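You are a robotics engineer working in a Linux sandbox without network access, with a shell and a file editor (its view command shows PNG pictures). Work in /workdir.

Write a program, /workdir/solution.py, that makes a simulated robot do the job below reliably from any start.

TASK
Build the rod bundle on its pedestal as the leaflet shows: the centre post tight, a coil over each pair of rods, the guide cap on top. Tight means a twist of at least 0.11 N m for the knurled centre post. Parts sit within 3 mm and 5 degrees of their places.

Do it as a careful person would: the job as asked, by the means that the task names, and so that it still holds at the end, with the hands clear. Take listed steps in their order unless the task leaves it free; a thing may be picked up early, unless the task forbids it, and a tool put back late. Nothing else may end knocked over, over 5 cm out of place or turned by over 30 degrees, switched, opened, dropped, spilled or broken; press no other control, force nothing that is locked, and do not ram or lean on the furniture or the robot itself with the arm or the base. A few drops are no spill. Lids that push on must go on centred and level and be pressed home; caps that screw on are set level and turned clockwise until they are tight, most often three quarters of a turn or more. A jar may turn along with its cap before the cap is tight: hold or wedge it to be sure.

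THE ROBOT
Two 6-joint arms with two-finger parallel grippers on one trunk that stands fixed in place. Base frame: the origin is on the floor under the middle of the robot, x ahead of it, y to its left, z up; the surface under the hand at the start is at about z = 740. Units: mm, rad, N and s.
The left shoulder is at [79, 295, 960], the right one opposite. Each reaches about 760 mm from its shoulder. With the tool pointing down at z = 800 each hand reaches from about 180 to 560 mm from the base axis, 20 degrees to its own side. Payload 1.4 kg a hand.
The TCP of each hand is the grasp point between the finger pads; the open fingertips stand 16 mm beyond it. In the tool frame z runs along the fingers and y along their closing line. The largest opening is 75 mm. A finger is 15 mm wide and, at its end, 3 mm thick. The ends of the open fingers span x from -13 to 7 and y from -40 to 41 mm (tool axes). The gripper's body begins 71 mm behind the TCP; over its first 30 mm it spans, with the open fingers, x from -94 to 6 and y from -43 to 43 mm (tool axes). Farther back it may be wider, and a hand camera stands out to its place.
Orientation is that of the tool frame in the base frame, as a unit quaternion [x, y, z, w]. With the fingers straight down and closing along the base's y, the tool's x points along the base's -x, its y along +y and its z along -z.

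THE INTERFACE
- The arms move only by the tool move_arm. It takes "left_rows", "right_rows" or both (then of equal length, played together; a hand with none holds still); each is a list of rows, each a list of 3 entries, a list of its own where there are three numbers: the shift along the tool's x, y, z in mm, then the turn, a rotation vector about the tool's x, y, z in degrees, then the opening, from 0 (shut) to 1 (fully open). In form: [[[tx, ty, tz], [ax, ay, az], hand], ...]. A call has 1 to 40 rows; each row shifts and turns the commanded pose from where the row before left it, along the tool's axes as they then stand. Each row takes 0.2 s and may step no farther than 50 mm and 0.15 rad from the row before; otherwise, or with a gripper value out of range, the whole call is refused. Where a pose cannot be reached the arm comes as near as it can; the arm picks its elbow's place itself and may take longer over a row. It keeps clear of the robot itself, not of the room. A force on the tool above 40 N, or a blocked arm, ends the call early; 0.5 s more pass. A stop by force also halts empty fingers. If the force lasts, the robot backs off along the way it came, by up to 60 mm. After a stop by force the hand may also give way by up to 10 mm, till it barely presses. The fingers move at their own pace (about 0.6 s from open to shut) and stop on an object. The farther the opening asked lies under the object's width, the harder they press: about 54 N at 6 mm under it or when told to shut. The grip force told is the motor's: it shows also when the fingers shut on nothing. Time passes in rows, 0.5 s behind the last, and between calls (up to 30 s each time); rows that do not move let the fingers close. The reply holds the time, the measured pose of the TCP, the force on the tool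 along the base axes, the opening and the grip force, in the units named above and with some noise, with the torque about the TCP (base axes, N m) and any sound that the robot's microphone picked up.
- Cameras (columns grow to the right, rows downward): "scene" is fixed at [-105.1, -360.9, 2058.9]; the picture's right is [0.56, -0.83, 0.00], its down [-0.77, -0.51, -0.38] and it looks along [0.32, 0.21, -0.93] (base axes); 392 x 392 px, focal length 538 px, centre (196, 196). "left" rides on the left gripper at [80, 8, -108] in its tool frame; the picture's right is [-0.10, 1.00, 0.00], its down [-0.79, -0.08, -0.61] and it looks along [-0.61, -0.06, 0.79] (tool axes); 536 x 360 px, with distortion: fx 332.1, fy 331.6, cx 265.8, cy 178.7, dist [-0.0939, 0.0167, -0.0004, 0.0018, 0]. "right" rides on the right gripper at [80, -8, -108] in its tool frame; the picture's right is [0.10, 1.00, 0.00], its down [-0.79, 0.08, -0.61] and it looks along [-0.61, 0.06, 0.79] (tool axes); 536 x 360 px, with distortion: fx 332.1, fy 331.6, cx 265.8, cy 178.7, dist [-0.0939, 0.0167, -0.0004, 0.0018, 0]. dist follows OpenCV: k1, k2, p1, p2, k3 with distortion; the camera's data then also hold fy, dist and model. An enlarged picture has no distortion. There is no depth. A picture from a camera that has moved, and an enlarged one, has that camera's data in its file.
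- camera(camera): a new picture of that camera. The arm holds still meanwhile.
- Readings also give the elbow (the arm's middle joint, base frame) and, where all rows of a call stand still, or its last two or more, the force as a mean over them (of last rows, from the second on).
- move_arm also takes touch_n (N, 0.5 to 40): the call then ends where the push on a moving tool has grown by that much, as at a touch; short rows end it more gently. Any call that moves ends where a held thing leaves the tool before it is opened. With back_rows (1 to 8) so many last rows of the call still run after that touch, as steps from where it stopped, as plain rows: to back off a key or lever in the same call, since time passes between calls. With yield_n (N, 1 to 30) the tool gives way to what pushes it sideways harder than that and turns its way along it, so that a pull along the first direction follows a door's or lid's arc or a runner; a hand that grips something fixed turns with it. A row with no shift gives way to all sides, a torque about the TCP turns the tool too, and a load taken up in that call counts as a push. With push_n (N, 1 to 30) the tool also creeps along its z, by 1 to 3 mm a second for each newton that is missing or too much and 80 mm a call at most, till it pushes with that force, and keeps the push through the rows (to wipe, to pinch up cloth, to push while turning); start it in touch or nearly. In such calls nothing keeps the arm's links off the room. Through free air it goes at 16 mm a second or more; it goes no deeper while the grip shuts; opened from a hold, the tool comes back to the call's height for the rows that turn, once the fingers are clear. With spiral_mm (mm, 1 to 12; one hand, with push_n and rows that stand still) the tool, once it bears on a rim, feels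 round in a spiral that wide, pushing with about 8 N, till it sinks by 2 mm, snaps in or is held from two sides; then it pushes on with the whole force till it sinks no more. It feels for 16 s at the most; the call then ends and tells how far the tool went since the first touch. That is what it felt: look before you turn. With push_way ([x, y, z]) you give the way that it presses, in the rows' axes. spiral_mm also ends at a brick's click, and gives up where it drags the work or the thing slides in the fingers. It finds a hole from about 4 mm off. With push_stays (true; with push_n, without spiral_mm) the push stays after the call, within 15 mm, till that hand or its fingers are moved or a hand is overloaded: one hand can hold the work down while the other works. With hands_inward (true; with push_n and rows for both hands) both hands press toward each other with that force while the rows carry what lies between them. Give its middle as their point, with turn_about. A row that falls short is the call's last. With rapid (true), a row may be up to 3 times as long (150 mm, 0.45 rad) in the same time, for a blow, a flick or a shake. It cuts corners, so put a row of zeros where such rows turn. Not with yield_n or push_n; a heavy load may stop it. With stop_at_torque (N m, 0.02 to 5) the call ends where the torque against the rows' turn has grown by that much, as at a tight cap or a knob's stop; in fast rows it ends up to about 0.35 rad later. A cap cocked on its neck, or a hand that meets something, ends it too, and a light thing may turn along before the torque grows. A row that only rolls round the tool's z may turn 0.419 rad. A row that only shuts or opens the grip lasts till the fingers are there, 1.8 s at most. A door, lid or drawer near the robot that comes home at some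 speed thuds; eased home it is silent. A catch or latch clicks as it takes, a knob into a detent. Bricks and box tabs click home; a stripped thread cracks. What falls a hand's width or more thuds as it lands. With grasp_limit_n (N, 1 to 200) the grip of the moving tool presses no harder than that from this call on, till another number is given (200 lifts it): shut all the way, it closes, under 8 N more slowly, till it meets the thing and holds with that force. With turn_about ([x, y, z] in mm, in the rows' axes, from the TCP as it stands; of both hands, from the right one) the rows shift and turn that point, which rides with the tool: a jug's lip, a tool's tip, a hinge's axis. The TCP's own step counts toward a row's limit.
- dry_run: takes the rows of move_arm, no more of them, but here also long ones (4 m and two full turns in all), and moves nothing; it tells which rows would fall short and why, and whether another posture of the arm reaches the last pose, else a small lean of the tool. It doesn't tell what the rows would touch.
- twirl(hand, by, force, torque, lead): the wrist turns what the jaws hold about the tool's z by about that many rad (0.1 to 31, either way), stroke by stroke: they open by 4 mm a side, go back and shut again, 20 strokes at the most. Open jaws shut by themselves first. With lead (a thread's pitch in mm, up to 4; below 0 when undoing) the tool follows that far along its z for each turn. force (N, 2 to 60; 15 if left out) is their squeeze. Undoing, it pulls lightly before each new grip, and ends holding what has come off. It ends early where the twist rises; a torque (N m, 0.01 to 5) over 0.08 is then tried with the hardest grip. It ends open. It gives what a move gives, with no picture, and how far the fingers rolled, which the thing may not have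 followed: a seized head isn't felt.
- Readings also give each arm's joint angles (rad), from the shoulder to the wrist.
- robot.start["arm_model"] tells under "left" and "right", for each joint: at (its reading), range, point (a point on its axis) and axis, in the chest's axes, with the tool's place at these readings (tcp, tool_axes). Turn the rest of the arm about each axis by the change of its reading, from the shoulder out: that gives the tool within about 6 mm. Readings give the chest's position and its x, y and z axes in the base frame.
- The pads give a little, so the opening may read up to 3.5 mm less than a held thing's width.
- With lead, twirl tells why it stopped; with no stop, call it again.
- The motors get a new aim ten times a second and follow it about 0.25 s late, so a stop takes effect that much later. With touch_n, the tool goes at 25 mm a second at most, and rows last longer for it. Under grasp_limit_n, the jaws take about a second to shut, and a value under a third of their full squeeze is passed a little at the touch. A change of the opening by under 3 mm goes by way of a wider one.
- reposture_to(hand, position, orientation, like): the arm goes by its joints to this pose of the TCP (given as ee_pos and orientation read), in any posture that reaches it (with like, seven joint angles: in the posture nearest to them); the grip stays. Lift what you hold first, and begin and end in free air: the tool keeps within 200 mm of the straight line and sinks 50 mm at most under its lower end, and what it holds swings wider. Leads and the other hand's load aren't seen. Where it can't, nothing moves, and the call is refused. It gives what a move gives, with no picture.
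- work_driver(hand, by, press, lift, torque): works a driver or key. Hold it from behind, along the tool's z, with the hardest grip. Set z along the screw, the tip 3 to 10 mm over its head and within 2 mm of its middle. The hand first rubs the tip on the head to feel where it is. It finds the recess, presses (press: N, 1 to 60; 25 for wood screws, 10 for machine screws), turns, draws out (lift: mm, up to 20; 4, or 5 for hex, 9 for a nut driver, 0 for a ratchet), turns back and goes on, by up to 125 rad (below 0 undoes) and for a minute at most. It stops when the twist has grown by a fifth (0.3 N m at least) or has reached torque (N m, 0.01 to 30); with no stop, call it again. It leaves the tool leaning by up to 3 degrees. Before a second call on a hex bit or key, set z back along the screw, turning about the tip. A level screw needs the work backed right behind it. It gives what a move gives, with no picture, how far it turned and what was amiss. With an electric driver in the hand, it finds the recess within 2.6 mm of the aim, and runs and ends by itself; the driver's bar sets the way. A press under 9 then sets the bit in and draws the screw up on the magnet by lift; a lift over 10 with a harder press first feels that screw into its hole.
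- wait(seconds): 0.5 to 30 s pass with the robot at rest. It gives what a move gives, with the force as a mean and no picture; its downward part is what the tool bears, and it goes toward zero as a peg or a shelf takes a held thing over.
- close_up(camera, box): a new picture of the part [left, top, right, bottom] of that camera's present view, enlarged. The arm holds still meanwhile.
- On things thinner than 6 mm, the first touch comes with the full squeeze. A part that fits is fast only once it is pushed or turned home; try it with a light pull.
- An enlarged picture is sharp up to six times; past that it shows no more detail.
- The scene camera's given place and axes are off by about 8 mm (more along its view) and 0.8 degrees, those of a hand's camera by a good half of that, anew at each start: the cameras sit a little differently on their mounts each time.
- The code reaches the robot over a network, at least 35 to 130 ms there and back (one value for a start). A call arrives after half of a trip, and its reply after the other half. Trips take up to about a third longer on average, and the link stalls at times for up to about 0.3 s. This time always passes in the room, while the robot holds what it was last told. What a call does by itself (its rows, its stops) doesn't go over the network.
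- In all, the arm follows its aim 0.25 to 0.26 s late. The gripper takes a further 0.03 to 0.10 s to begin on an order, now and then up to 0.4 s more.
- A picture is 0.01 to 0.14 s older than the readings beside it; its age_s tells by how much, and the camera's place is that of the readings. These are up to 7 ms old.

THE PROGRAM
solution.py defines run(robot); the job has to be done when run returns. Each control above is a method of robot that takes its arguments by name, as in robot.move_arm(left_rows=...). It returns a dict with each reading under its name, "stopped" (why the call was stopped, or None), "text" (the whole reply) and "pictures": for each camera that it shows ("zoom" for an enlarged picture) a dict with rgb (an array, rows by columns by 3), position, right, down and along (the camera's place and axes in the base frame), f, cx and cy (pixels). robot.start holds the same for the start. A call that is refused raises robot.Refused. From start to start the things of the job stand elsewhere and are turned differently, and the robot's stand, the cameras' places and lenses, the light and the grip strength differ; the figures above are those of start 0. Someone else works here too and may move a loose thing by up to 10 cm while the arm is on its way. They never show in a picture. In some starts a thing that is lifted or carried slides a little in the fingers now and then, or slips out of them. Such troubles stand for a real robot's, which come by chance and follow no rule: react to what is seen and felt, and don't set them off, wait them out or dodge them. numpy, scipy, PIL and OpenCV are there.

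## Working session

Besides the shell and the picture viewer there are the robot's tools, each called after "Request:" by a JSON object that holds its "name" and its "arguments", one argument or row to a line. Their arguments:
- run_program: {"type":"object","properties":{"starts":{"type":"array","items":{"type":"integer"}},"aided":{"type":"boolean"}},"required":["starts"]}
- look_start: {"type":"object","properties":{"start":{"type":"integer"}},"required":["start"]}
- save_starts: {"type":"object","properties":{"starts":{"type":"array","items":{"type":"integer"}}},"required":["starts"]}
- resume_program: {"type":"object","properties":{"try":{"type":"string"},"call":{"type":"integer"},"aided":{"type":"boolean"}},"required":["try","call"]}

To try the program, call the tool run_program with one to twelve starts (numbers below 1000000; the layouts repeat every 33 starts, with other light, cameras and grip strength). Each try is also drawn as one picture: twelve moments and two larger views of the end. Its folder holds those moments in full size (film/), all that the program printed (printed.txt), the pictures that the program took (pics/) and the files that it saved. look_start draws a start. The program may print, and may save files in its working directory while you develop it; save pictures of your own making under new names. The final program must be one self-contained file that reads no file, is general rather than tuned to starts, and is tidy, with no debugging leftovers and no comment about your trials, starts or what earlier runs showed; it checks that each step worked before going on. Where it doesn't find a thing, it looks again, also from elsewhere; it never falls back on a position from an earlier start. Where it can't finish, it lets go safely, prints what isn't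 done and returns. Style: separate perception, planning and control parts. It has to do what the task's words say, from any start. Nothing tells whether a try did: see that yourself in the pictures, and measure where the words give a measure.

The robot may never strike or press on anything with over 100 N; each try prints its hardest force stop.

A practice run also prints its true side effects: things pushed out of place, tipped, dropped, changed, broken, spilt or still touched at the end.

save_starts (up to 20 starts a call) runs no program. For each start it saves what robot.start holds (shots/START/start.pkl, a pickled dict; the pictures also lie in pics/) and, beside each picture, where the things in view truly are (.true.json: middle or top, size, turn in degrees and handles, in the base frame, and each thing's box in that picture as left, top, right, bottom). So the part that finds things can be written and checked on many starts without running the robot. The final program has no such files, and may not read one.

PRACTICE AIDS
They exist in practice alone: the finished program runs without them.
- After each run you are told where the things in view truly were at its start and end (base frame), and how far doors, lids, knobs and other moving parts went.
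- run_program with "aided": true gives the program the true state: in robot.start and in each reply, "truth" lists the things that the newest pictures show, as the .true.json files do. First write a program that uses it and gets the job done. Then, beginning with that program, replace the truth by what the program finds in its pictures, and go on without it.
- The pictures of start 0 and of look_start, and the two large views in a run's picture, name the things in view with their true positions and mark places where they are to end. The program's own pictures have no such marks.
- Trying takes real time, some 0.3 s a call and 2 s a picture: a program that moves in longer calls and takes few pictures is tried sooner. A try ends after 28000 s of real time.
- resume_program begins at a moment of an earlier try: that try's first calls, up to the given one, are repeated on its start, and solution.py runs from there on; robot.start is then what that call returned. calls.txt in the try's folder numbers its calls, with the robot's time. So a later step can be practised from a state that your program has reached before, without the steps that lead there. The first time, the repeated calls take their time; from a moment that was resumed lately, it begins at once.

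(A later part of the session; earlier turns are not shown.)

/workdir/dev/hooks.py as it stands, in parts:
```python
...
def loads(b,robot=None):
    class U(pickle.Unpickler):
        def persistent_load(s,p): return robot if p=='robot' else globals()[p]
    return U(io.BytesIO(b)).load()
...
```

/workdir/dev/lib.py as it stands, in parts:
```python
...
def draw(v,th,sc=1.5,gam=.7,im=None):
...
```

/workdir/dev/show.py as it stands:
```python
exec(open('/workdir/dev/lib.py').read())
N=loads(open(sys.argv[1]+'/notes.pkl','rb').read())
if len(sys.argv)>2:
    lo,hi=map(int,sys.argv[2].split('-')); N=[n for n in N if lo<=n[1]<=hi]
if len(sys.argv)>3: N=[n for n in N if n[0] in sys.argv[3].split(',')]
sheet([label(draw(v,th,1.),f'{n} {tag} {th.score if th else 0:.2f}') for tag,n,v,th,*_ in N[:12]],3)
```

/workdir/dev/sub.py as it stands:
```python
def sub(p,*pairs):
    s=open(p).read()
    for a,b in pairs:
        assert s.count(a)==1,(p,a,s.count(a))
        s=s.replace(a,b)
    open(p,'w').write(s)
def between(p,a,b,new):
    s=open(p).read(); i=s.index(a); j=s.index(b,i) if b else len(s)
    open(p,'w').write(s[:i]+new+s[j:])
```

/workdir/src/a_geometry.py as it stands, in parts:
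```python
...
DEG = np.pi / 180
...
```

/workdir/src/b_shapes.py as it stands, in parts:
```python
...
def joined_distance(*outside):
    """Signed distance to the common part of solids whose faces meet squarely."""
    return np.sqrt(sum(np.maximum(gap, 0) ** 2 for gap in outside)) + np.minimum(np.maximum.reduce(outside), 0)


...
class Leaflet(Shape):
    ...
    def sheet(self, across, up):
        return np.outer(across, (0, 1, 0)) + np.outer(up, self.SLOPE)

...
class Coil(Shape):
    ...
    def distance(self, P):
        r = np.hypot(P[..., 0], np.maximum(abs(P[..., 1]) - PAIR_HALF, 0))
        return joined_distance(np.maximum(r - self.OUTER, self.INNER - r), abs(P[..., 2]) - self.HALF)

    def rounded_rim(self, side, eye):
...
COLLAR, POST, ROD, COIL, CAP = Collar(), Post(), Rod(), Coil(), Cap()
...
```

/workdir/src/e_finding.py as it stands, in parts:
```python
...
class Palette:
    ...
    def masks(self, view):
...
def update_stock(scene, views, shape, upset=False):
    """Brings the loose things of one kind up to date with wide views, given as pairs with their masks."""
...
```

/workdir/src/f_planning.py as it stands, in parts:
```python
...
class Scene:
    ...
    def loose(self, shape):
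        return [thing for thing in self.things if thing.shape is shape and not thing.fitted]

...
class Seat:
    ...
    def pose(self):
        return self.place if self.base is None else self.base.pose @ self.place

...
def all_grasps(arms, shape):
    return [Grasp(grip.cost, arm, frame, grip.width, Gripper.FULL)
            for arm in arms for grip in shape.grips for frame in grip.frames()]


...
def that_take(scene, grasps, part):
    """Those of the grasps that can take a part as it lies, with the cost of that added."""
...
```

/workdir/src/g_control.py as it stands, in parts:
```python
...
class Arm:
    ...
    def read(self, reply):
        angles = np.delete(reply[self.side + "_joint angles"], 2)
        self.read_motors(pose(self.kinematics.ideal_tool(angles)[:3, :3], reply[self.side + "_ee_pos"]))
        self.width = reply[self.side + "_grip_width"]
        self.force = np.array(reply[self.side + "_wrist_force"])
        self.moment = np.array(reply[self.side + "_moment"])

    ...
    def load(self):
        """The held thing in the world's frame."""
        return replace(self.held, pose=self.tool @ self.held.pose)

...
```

```bash
cd /workdir; head -60 runs/023_start29/printed.txt; python dev/show.py runs/023_start29 330-390 inspect,above,held,confirm,search
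```

```text
[323 552s] inspect: coil [627.3 340.1 757.1] tilt 0.2 sc 0.96/67
[323 552s] grasp: left cost 9.6 w 20/44 pitch 30 h 7 coil [627.3 340.1 757.1] tilt 0.2 sc 0.96/97
[325 554s] above: coil [627.3 340.1 757.1] tilt 0.2 sc 0.00/0 [0. 0. 0. 0. 0. 0.]
Setback: the coil isn't where it was
[327 557s] search: 
[329 559s] inspect: coil [624.9 399.1 758.3] tilt 0.6 sc 1.00/69
[329 559s] grasp: left cost 9.6 w 20/44 pitch 30 h 7 coil [624.9 399.1 758.3] tilt 0.6 sc 1.00/40
[331 562s] above: coil [625.3 399.4 757.3] tilt 0.2 sc 1.00/49 [ 0.3 -0.4 -1.   0.1  0.5 -0.3]
[336 568s] closed: 5.04 19.20 [ 4.7 -1.7  3.2  0.3  0.6  0.1]
[338 571s] place: coil [383.8 -39.5 823. ] 64 8.50
[340 579s] held: coil [383.6 -39.7 945. ] tilt 0.4 sc 0.95/21 [ 0.1  0.   0.2  0.2 -0.  -0. ]
[340 579s] see: collar [384.2 -11.1 805.5] tilt 0.2 sc 0.00/0 [0. 0. 0. 0. 0. 0.]
[340 579s] tip: rod [392.6 -40.1 845.8] tilt 1.0 sc 0.22/6 [-1.8 -1.3 -0.1]
[340 579s] tip: rod [374.1 -37.3 845.9] tilt 0.4 sc 0.71/39 [ 0.3  1.8 -0. ]
[341 582s] peck: [-4.   5.1 -8.6] [-4.3  5.3 -2. ]
[342 583s] sink: [ 0.2  0.4 68.7] 64.00 [0.9 0.5 1.9]
[346 587s] see: pedestal [384.1 -10.9 756. ] tilt 0.0 sc 0.00/0 [0. 0. 0. 0. 0. 0.]
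[346 587s] see: collar [384.2 -11.1 805.5] tilt 0.2 sc 0.00/0 [0. 0. 0. 0. 0. 0.]
[346 587s] confirm: coil [383.8 -39.5 823. ] tilt 0.2 sc 0.00/0 [0. 0. 0. 0. 0. 0.]
[348 591s] see: pedestal [385.2 -10.1 755.2] tilt 0.2 sc 1.00/50 [ 1.2  0.8 -0.8 -0.1  0.2 -0.1]
[348 591s] see: collar [384.4 -10.6 805. ] tilt 0.3 sc 0.97/110 [ 0.2  0.4 -0.5 -0.  -0.4 -0.1]
[348 591s] confirm: coil [382.4 -38.1 822.9] tilt 0.2 sc 0.98/41 [-1.4 -1.4 -0.1 -0.  -0.1  0.3]
checkpoint 348
[351 603s] inspect: coil [217.8  79.5 757.6] tilt 1.2 sc 1.00/57
[351 603s] grasp: right cost 13.9 w 20/36 pitch 40 h 7 coil [217.8  79.5 757.6] tilt 1.2 sc 1.00/110
   [352] move_arm {} STOP: None | right hand out of reach, approached as far as the arm can: row 18 (row 18: the arm would meet the robot's body; short by 6.0 mm and 0.0 rad) / right joints allow a turn about the tool's z of: [2.793, -0.524]
Setback: a pose was out of reach
[352 609s] grasp: right cost 13.9 w 20/36 pitch 40 h 7 coil [217.8  79.5 757.6] tilt 1.2 sc 1.00/110
[354 611s] above: coil [216.8  78.9 756.7] tilt 0.5 sc 1.00/38 [-1.2 -0.2 -0.9 -0.7  1.5  0.8]
[358 616s] closed: 0.95 18.90 [ 0.3 -0.8 -0.4  0.1  0.1 -0.1]
[360 618s] place: coil [384.8  17.2 823.1] 64 9.32
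[362 624s] held: coil [381.8  18.9 947.6] tilt 0.8 sc 1.00/25 [ 0.5  0.   0.2 -0.1  0.3 -0.4]
[362 624s] see: collar [384.2 -11.1 805.5] tilt 0.2 sc 0.00/0 [0. 0. 0. 0. 0. 0.]
[362 624s] tip: rod [394.4  16.9 845.9] tilt 0.5 sc 0.56/15 [-0.5 -1.  -0.1]
[362 624s] tip: rod [374.1  17.2 846.1] tilt 0.7 sc 0.54/26 [-1.3 -0.9 -0. ]
[363 627s] peck: [ -5.2  -4.5 -16.1] [-2.5 -4.9 -2.2]
[364 628s] sink: [ 1.1 -0.1 65.7] 64.00 [-0.7 -0.3  2.2]
[368 632s] see: pedestal [384.1 -10.9 756. ] tilt 0.0 sc 0.00/0 [0. 0. 0. 0. 0. 0.]
[368 632s] see: collar [384.2 -11.1 805.5] tilt 0.2 sc 0.00/0 [0. 0. 0. 0. 0. 0.]
[368 632s] confirm: coil [384.8  17.2 823.1] tilt 0.2 sc 0.00/0 [0. 0. 0. 0. 0. 0.]
[370 637s] see: pedestal [384.7 -12.2 756.2] tilt 0.1 sc 1.00/50 [ 0.6 -1.3  0.2  0.1  0.1 -0.1]
[370 637s] see: collar [384.4 -11.3 804.8] tilt 0.3 sc 1.00/114 [ 0.2 -0.2 -0.7 -0.3 -0.5 -0.2]
[370 637s] confirm: coil [383.   18.2 822.9] tilt 0.3 sc 0.98/41 [ 1.   1.8 -0.2 -0.1 -0.2 -4. ]
checkpoint 370
[373 646s] inspect: coil [491.3 217.6 755.3] tilt 84.7 sc 0.02/1
[373 646s] inspect: coil [484.6 199.9 759.7] tilt 8.3 sc 0.82/37
[373 646s] inspect: coil [484.6 199.9 759.7] tilt 8.3 sc 0.82/37
[373 646s] grasp: left cost 9.8 w 20/44 pitch 30 h 7 coil [484.6 199.9 759.7] tilt 8.3 sc 0.82/104
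[375 648s] above: coil [483.3 200.4 760. ] tilt 9.8 sc 0.74/23 [-0.2  1.4  0.2  2.3  0.4  0.1]
[379 653s] closed: 1.76 19.20 [-1.3 -0.7  0.8  0.  -0.2  0.1]
[381 656s] place: coil [355.9 -10.6 823.1] 56 7.79
   [382] move_arm {} STOP: stopped in row 12 (left hand): the held thing left the tool; the commanded pose is now the measured one | left joints allow a turn about the tool's z of: [1.396, -2.793] / heard: thud / stopped in row 12 (left hand): the held thing left the tool; the commanded pose is now the measured one
Setback: stopped in row 12 (left hand): the held thing left the tool; the commanded pose is now the measured one
[385 664s] search: 
Setback: no coil can be taken
Setback: no coil can be taken
Setback: no coil can be taken
Setback: no coil can be taken
Setback: no coil can be taken
Setback: no coil can be taken
```

View /workdir/runs/023_start29/film.png

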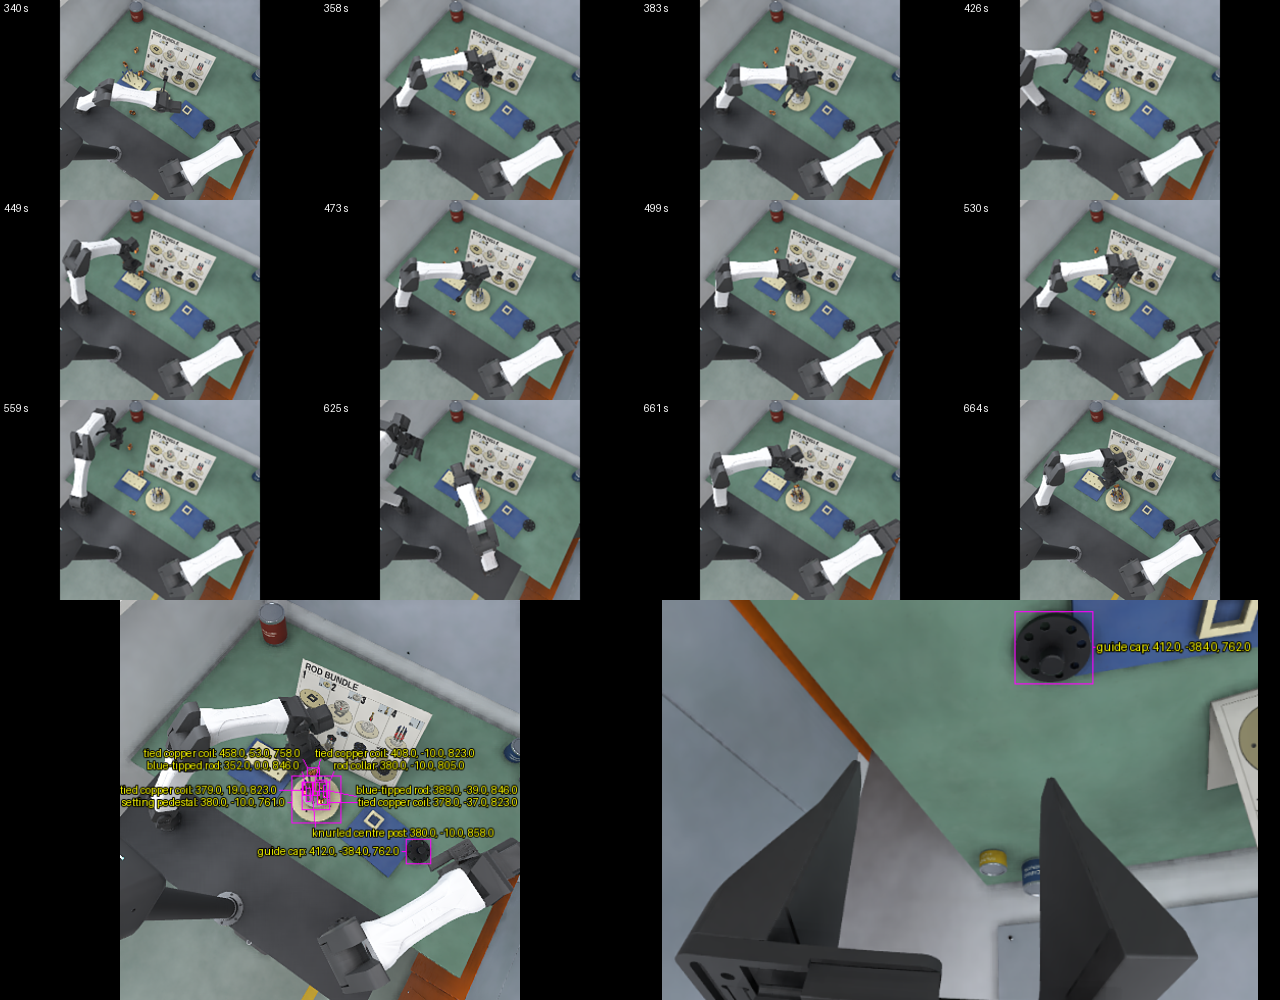

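```bash
cd /workdir && cat > dev/tr.py <<'E'
import pickle,sys,numpy as np
start,log=pickle.load(open(sys.argv[1]+'/log.pkl','rb')); name=sys.argv[2]; off=int(sys.argv[3]) if len(sys.argv)>3 else 0
for i,(n,k,r) in enumerate(log):
    if 'truth' in r:
        T=r['truth']
        if isinstance(T,dict): T=[t for v in T.values() for t in (v['things'] if isinstance(v,dict) else v)]
        out=[f"{np.round(t['centre'],1)} y{t['yaw']} t{t.get('tilt')}" for t in T if name in t['name']]
        if out: print(off+i+1,round(r['t']),' | '.join(out))
E
python dev/tr.py runs/022_start29 coil 188 | tail -8; python dev/tr.py runs/023_start29 coil 321; python dev/tr.py runs/023_start29 collar 321 | tail -3
```

```text
189 346 [623. 342. 757.] y-95.0 t0 | [479. 337. 757.] y169.0 t0 | [479. 199. 761.] y53.0 t17 | [213.  80. 757.] y-163.0 t0
322 552 [623. 342. 757.] y-95.0 t0 | [408.  -9. 823.] y-175.0 t0 | [479. 199. 761.] y53.0 t17 | [213.  80. 757.] y-163.0 t0
322 552 [380. -10. 805.] y89.0 t0Traceback (most recent call last):
  File "/workdir/dev/tr.py", line 8, in <module>
    if out: print(off+i+1,round(r['t']),' | '.join(out))
                                ~^^^^^
KeyError: 't'
Traceback (most recent call last):
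  File "/workdir/dev/tr.py", line 8, in <module>
    if out: print(off+i+1,round(r['t']),' | '.join(out))
                                ~^^^^^
KeyError: 't'
Traceback (most recent call last):
  File "/workdir/dev/tr.py", line 8, in <module>
    if out: print(off+i+1,round(r['t']),' | '.join(out))
                                ~^^^^^
KeyError: 't'
```

View /workdir/v/a.png

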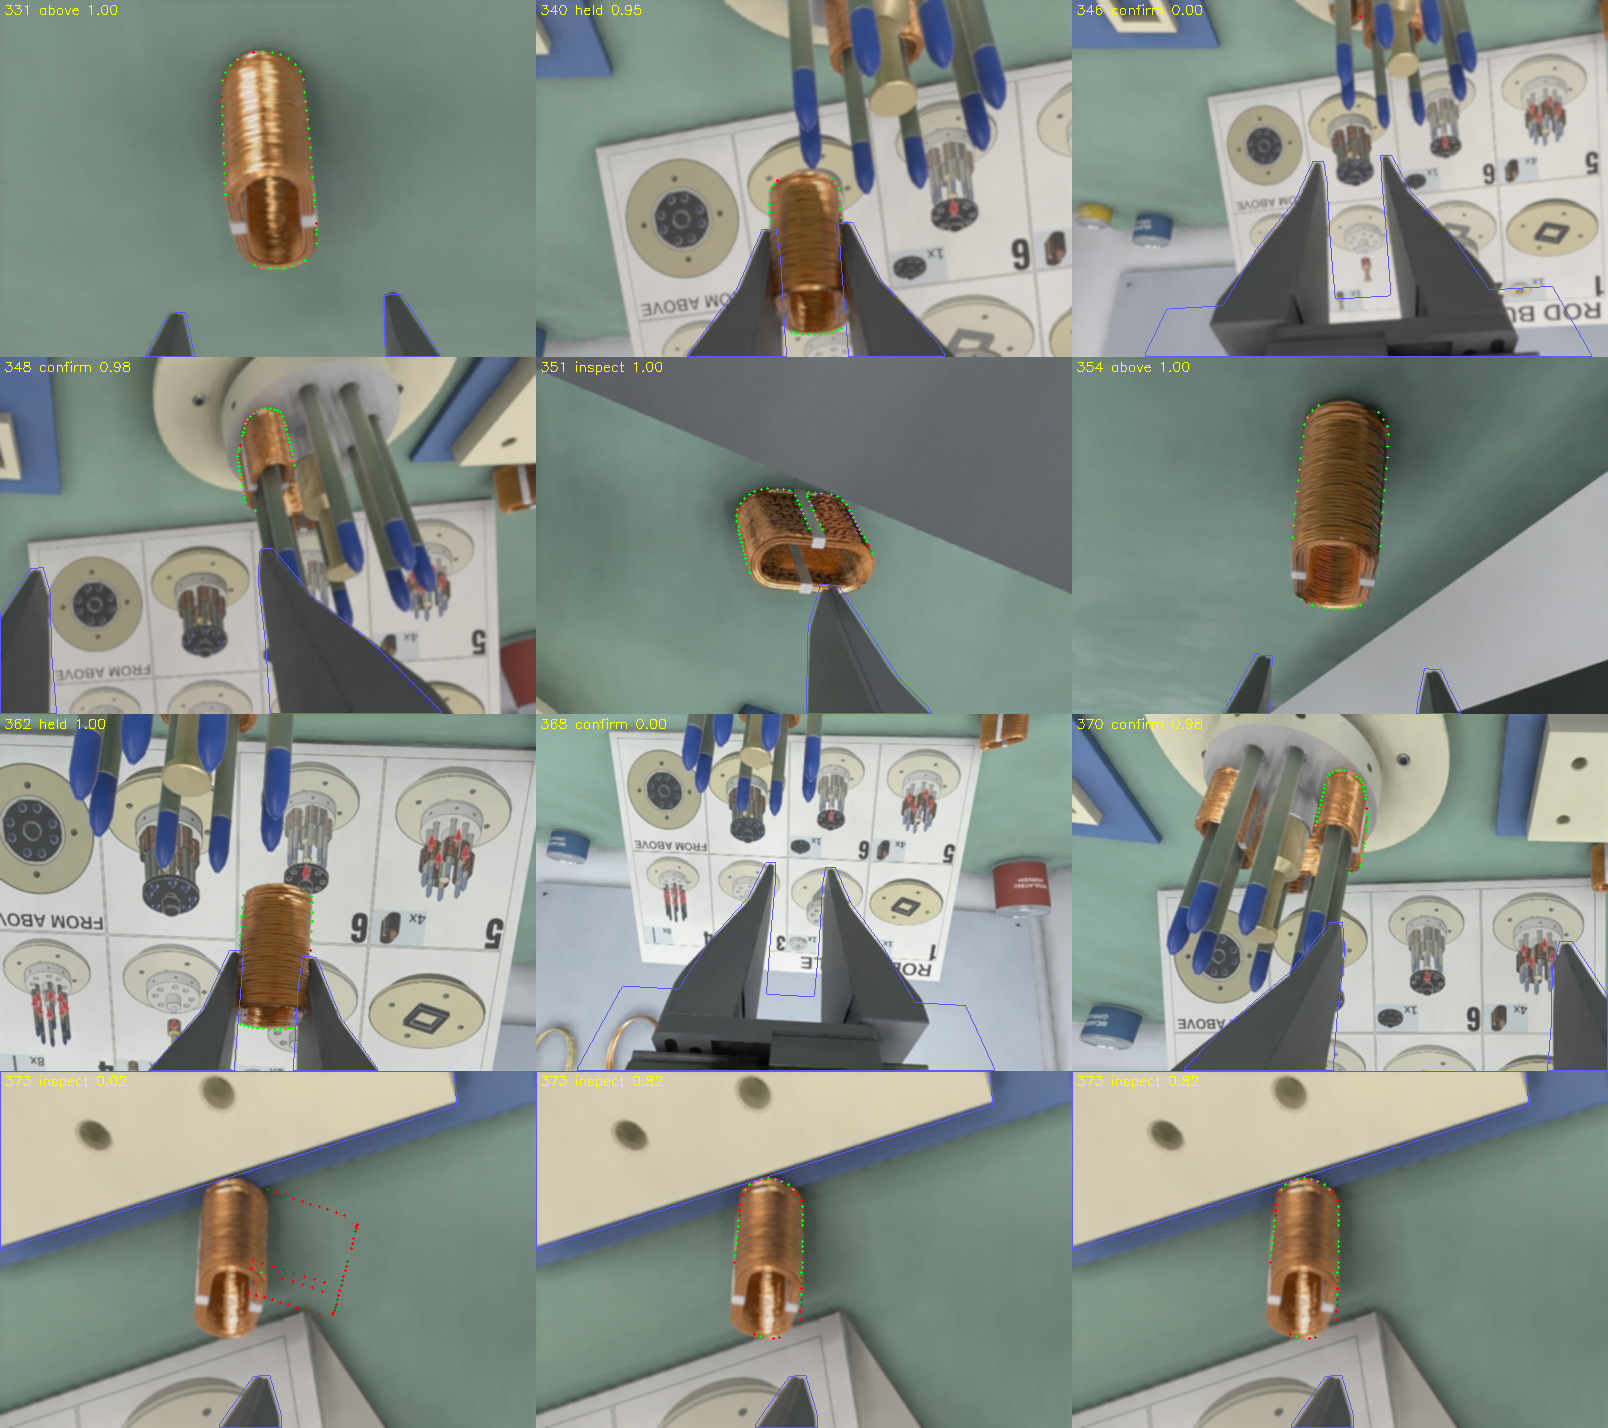

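```bash
cd /workdir && sed -i "s/round(r\['t'\])/round(r.get('t',0))/" dev/tr.py && python dev/tr.py runs/022_start29 coil 188 | tail -8; python dev/tr.py runs/023_start29 coil 321 | cut -c1-170
python - <<'E'
exec(open('dev/sub.py').read())
sub('src/b_shapes.py',('''        return joined_distance(np.maximum(r - self.OUTER, self.INNER - r), abs(P[..., 2]) - self.HALF)
''','''        solid = joined_distance(r - self.OUTER + self.ROUNDING, abs(P[..., 2]) - self.HALF + self.ROUNDING)
        return np.maximum(solid - self.ROUNDING, self.INNER - r)
'''))
E
cat > dev/h5.py <<'E'
exec(open('/workdir/dev/lib.py').read())
class R: n=0;t=0
ROBOT=R()
N=loads(open('runs/023_start29/notes.pkl','rb').read())
n,job=loads(open('runs/023_start29/job_370.pkl','rb').read())
sc=job.scene; arm=job.arms[0]
sc.things=[t for t in sc.things if t not in sc.loose(COIL)]
v=[x[2] for x in N if x[0]=='search'][-1]
update_stock(sc,[(v,arm.palette.masks(v))],COIL,True)
c=sc.loose(COIL)[0]; print(c.middle,c.tilt/DEG,c.score,c.pose); 
for t in sc.things: print(t.shape.name,t.pose[:3,3],t.fitted)
g=that_take(sc,all_grasps(job.arms,COIL),c); print(len(g))
ims=[draw(v,c,2.)]
sheet(ims,1)
E
python dev/h5.py
```

```text
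318 538 [623. 342. 757.] y-95.0 t0 | [407. -10. 823.] y179.0 t0 | [479. 199. 761.] y53.0 t17 | [213.  80. 757.] y-163.0 t0
319 0 [623. 342. 757.] y-95.0 t0 | [407. -10. 823.] y179.0 t0 | [479. 199. 761.] y53.0 t17 | [213.  80. 757.] y-163.0 t0
320 542 [623. 342. 757.] y-95.0 t0 | [407. -10. 823.] y179.0 t0 | [479. 199. 761.] y53.0 t17 | [213.  80. 757.] y-163.0 t0
321 0 [623. 342. 757.] y-95.0 t0 | [407. -10. 823.] y179.0 t0 | [479. 199. 761.] y53.0 t17 | [213.  80. 757.] y-163.0 t0
322 550 [623. 342. 757.] y-95.0 t0 | [407. -10. 823.] y179.0 t0 | [479. 199. 761.] y53.0 t17 | [213.  80. 757.] y-163.0 t0
323 0 [623. 342. 757.] y-95.0 t0 | [407. -10. 823.] y179.0 t0 | [479. 199. 761.] y53.0 t17 | [213.  80. 757.] y-163.0 t0
324 553 [621. 398. 757.] y-83.0 t0 | [407. -10. 823.] y179.0 t0 | [479. 199. 761.] y53.0 t17 | [213.  80. 757.] y-163.0 t0
325 0 [621. 398. 757.] y-83.0 t0 | [407. -10. 823.] y179.0 t0 | [479. 199. 761.] y53.0 t17 | [213.  80. 757.] y-163.0 t0
322 552 [623. 342. 757.] y-95.0 t0 | [408.  -9. 823.] y-175.0 t0 | [479. 199. 761.] y53.0 t17 | [213.  80. 757.] y-163.0 t0
323 0 [623. 342. 757.] y-95.0 t0 | [408.  -9. 823.] y-175.0 t0 | [479. 199. 761.] y53.0 t17 | [213.  80. 757.] y-163.0 t0
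324 554 [621. 399. 757.] y-88.0 t0 | [408.  -9. 823.] y-175.0 t0 | [479. 199. 761.] y53.0 t17 | [213.  80. 757.] y-163.0 t0
325 0 [621. 399. 757.] y-88.0 t0 | [408.  -9. 823.] y-175.0 t0 | [479. 199. 761.] y53.0 t17 | [213.  80. 757.] y-163.0 t0
326 557 [621. 399. 757.] y-88.0 t0 | [408.  -9. 823.] y-175.0 t0 | [479. 199. 761.] y53.0 t17 | [213.  80. 757.] y-163.0 t0
327 0 [621. 399. 757.] y-88.0 t0 | [408.  -9. 823.] y-175.0 t0 | [479. 199. 761.] y53.0 t17 | [213.  80. 757.] y-163.0 t0
328 559 [621. 399. 757.] y-88.0 t0 | [408.  -9. 823.] y-175.0 t0 | [479. 199. 761.] y53.0 t17 | [213.  80. 757.] y-163.0 t0
329 0 [621. 399. 757.] y-88.0 t0 | [408.  -9. 823.] y-175.0 t0 | [479. 199. 761.] y53.0 t17 | [213.  80. 757.] y-163.0 t0
330 562 [621. 399. 757.] y-88.0 t0 | [408.  -9. 823.] y-175.0 t0 | [479. 199. 761.] y53.0 t17 | [213.  80. 757.] y-163.0 t0
331 0 [621. 399. 757.] y-88.0 t0 | [408.  -9. 823.] y-175.0 t0 | [479. 199. 761.] y53.0 t17 | [213.  80. 757.] y-163.0 t0
332 564 [621. 399. 757.] y-88.0 t0 | [408.  -9. 823.] y-175.0 t0 | [479. 199. 761.] y53.0 t17 | [213.  80. 757.] y-163.0 t0
333 565 [621. 399. 757.] y-88.0 t0 | [408.  -9. 823.] y-175.0 t0 | [479. 199. 761.] y53.0 t17 | [213.  80. 757.] y-163.0 t0
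334 566 [621. 399. 757.] y-88.0 t0 | [408.  -9. 823.] y-175.0 t0 | [479. 199. 761.] y53.0 t17 | [213.  80. 757.] y-163.0 t0
335 567 [621. 399. 757.] y-88.0 t0 | [408.  -9. 823.] y-175.0 t0 | [479. 199. 761.] y53.0 t17 | [213.  80. 757.] y-163.0 t0
336 568 [621. 397. 757.] y-88.0 t0 | [408.  -9. 823.] y-175.0 t0 | [479. 199. 761.] y53.0 t17 | [213.  80. 757.] y-163.0 t0
337 569 [621. 397. 757.] y-88.0 t0 | [408.  -9. 823.] y-175.0 t0 | [479. 199. 761.] y53.0 t17 | [213.  80. 757.] y-163.0 t0
338 571 [618. 394. 793.] y-88.0 t1 | [408.  -9. 823.] y-175.0 t0 | [479. 199. 761.] y53.0 t17 | [213.  80. 757.] y-163.0 t0
339 579 [378. -41. 946.] y-91.0 t1 | [408.  -9. 823.] y-175.0 t0 | [479. 199. 761.] y53.0 t17 | [213.  80. 757.] y-163.0 t0
340 0 [378. -41. 946.] y-91.0 t1 | [408.  -9. 823.] y-175.0 t0 | [479. 199. 761.] y53.0 t17 | [213.  80. 757.] y-163.0 t0
341 582 [375. -34. 916.] y-91.0 t1 | [408.  -9. 823.] y-175.0 t0 | [479. 199. 761.] y53.0 t17 | [213.  80. 757.] y-163.0 t0
342 583 [379. -38. 893.] y-91.0 t0 | [408.  -9. 823.] y-175.0 t0 | [479. 199. 761.] y53.0 t17 | [213.  80. 757.] y-163.0 t0
343 584 [379. -38. 890.] y-91.0 t0 | [408.  -9. 823.] y-175.0 t0 | [479. 199. 761.] y53.0 t17 | [213.  80. 757.] y-163.0 t0
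344 585 [378. -37. 823.] y-91.0 t0 | [408.  -9. 823.] y-175.0 t0 | [479. 199. 761.] y53.0 t17 | [213.  80. 757.] y-163.0 t0
345 587 [378. -37. 823.] y-91.0 t0 | [408.  -9. 823.] y-175.0 t0 | [479. 199. 761.] y53.0 t17 | [213.  80. 757.] y-163.0 t0
346 0 [378. -37. 823.] y-91.0 t0 | [408.  -9. 823.] y-175.0 t0 | [479. 199. 761.] y53.0 t17 | [213.  80. 757.] y-163.0 t0
347 591 [378. -37. 823.] y-91.0 t0 | [408.  -9. 823.] y-175.0 t0 | [479. 199. 761.] y53.0 t17 | [213.  80. 757.] y-163.0 t0
348 0 [378. -37. 823.] y-91.0 t0 | [408.  -9. 823.] y-175.0 t0 | [479. 199. 761.] y53.0 t17 | [213.  80. 757.] y-163.0 t0
349 597 [378. -37. 823.] y-91.0 t0 | [408.  -9. 823.] y-175.0 t0 | [479. 199. 761.] y53.0 t17 | [213.  80. 757.] y-163.0 t0
350 603 [378. -37. 823.] y-91.0 t0 | [408.  -9. 823.] y-175.0 t0 | [479. 199. 761.] y53.0 t17 | [213.  80. 757.] y-163.0 t0
351 0 [378. -37. 823.] y-91.0 t0 | [408.  -9. 823.] y-175.0 t0 | [479. 199. 761.] y53.0 t17 | [213.  80. 757.] y-163.0 t0
352 609 [378. -37. 823.] y-91.0 t0 | [408.  -9. 823.] y-175.0 t0 | [479. 199. 761.] y53.0 t17 | [213.  80. 757.] y-163.0 t0
353 611 [378. -37. 823.] y-91.0 t0 | [408.  -9. 823.] y-175.0 t0 | [479. 199. 761.] y53.0 t17 | [213.  80. 757.] y-163.0 t0
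354 0 [378. -37. 823.] y-91.0 t0 | [408.  -9. 823.] y-175.0 t0 | [479. 199. 761.] y53.0 t17 | [213.  80. 757.] y-163.0 t0
355 612 [378. -37. 823.] y-91.0 t0 | [408.  -9. 823.] y-175.0 t0 | [479. 199. 761.] y53.0 t17 | [213.  80. 757.] y-163.0 t0
356 614 [378. -37. 823.] y-91.0 t0 | [408.  -9. 823.] y-175.0 t0 | [479. 199. 761.] y53.0 t17 | [213.  80. 757.] y-163.0 t0
357 614 [378. -37. 823.] y-91.0 t0 | [408.  -9. 823.] y-175.0 t0 | [479. 199. 761.] y53.0 t17 | [213.  80. 757.] y-163.0 t0
358 616 [378. -37. 823.] y-91.0 t0 | [408.  -9. 823.] y-175.0 t0 | [479. 199. 761.] y53.0 t17 | [212.  80. 757.] y-163.0 t0
359 616 [378. -37. 823.] y-91.0 t0 | [408.  -9. 823.] y-175.0 t0 | [479. 199. 761.] y53.0 t17 | [212.  80. 757.] y-163.0 t0
360 618 [378. -37. 823.] y-91.0 t0 | [408.  -9. 823.] y-175.0 t0 | [479. 199. 761.] y53.0 t17 | [210.  77. 797.] y-163.0 t1
361 624 [378. -37. 823.] y-91.0 t0 | [408.  -9. 823.] y-175.0 t0 | [479. 199. 761.] y53.0 t17 | [381.  20. 948.] y89.0 t1
362 0 [378. -37. 823.] y-91.0 t0 | [408.  -9. 823.] y-175.0 t0 | [479. 199. 761.] y53.0 t17 | [381.  20. 948.] y89.0 t1
363 627 [378. -37. 823.] y-91.0 t0 | [408.  -9. 823.] y-175.0 t0 | [479. 199. 761.] y53.0 t17 | [380.  13. 907.] y88.0 t2
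364 628 [378. -37. 823.] y-91.0 t0 | [408.  -9. 823.] y-175.0 t0 | [479. 199. 761.] y53.0 t17 | [385.  17. 889.] y88.0 t0
365 629 [378. -37. 823.] y-91.0 t0 | [408.  -9. 823.] y-175.0 t0 | [479. 199. 761.] y53.0 t17 | [385.  17. 889.] y88.0 t0
366 630 [378. -37. 823.] y-91.0 t0 | [408. -10. 823.] y-175.0 t0 | [479. 199. 761.] y53.0 t17 | [379.  19. 823.] y85.0 t0
367 632 [378. -37. 823.] y-91.0 t0 | [408. -10. 823.] y-175.0 t0 | [479. 199. 761.] y53.0 t17 | [379.  19. 823.] y85.0 t0
368 0 [378. -37. 823.] y-91.0 t0 | [408. -10. 823.] y-175.0 t0 | [479. 199. 761.] y53.0 t17 | [379.  19. 823.] y85.0 t0
369 637 [378. -37. 823.] y-91.0 t0 | [408. -10. 823.] y-175.0 t0 | [479. 199. 761.] y53.0 t17 | [379.  19. 823.] y85.0 t0
370 0 [378. -37. 823.] y-91.0 t0 | [408. -10. 823.] y-175.0 t0 | [479. 199. 761.] y53.0 t17 | [379.  19. 823.] y85.0 t0
371 643 [378. -37. 823.] y-91.0 t0 | [408. -10. 823.] y-175.0 t0 | [479. 199. 761.] y53.0 t17 | [379.  19. 823.] y85.0 t0
372 646 [378. -37. 823.] y-91.0 t0 | [408. -10. 823.] y-175.0 t0 | [479. 199. 761.] y53.0 t17 | [379.  19. 823.] y85.0 t0
373 0 [378. -37. 823.] y-91.0 t0 | [408. -10. 823.] y-175.0 t0 | [479. 199. 761.] y53.0 t17 | [379.  19. 823.] y85.0 t0
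374 648 [378. -37. 823.] y-91.0 t0 | [408. -10. 823.] y-175.0 t0 | [479. 199. 761.] y53.0 t17 | [379.  19. 823.] y85.0 t0
375 0 [378. -37. 823.] y-91.0 t0 | [408. -10. 823.] y-175.0 t0 | [479. 199. 761.] y53.0 t17 | [379.  19. 823.] y85.0 t0
376 650 [378. -37. 823.] y-91.0 t0 | [408. -10. 823.] y-175.0 t0 | [479. 199. 761.] y53.0 t17 | [379.  19. 823.] y85.0 t0
377 651 [378. -37. 823.] y-91.0 t0 | [408. -10. 823.] y-175.0 t0 | [479. 199. 761.] y53.0 t17 | [379.  19. 823.] y85.0 t0
378 652 [378. -37. 823.] y-91.0 t0 | [408. -10. 823.] y-175.0 t0 | [479. 199. 761.] y53.0 t17 | [379.  19. 823.] y85.0 t0
379 653 [378. -37. 823.] y-91.0 t0 | [408. -10. 823.] y-175.0 t0 | [479. 199. 762.] y63.0 t16 | [379.  19. 823.] y85.0 t0
380 654 [378. -37. 823.] y-91.0 t0 | [408. -10. 823.] y-175.0 t0 | [479. 199. 762.] y63.0 t16 | [379.  19. 823.] y85.0 t0
381 656 [378. -37. 823.] y-91.0 t0 | [408. -10. 823.] y-175.0 t0 | [476. 200. 800.] y63.0 t17 | [379.  19. 823.] y85.0 t0
382 661 [378. -37. 823.] y-91.0 t0 | [408. -10. 823.] y-175.0 t0 | [458.  53. 758.] y55.0 t90 | [379.  19. 823.] y85.0 t0
383 662 [378. -37. 823.] y-91.0 t0 | [408. -10. 823.] y-175.0 t0 | [458.  53. 758.] y55.0 t90 | [379.  19. 823.] y85.0 t0
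384 664 [378. -37. 823.] y-91.0 t0 | [408. -10. 823.] y-175.0 t0 | [458.  53. 758.] y55.0 t90 | [379.  19. 823.] y85.0 t0
385 0 [378. -37. 823.] y-91.0 t0 | [408. -10. 823.] y-175.0 t0 | [458.  53. 758.] y55.0 t90 | [379.  19. 823.] y85.0 t0
[462.38  49.83 754.32] 91.38296906380096 0.5789473684210527 [[ -0.    -0.42  -0.91 462.38]
 [ -0.06  -0.91   0.42  49.83]
 [ -1.     0.06  -0.02 754.32]
 [  0.     0.     0.     1.  ]]
pedestal [384.06 -10.9  772.  ] True
leaflet [538.5  -8.  740. ] True
rack [413.48 204.32 765.49] False
cap [ 415.12 -384.16  755.13] False
collar [384.21 -11.09 806.04] True
post [384.32 -11.14 826.02] True
rod [412.29 -21.35 785.92] True
rod [393.49 -39.46 785.94] True
rod [412.89  -1.75 785.92] True
rod [373.86 -38.74 785.96] True
rod [394.66  17.4  786.03] True
rod [355.58 -20.26 786.06] True
rod [374.83  17.64 786.09] True
rod [356.04  -0.74 786.11] True
coil [411.44 -10.33 822.78] True
coil [382.39 -38.08 822.92] True
coil [383.    18.24 822.94] True
coil [462.38  49.83 754.32] False
0
```

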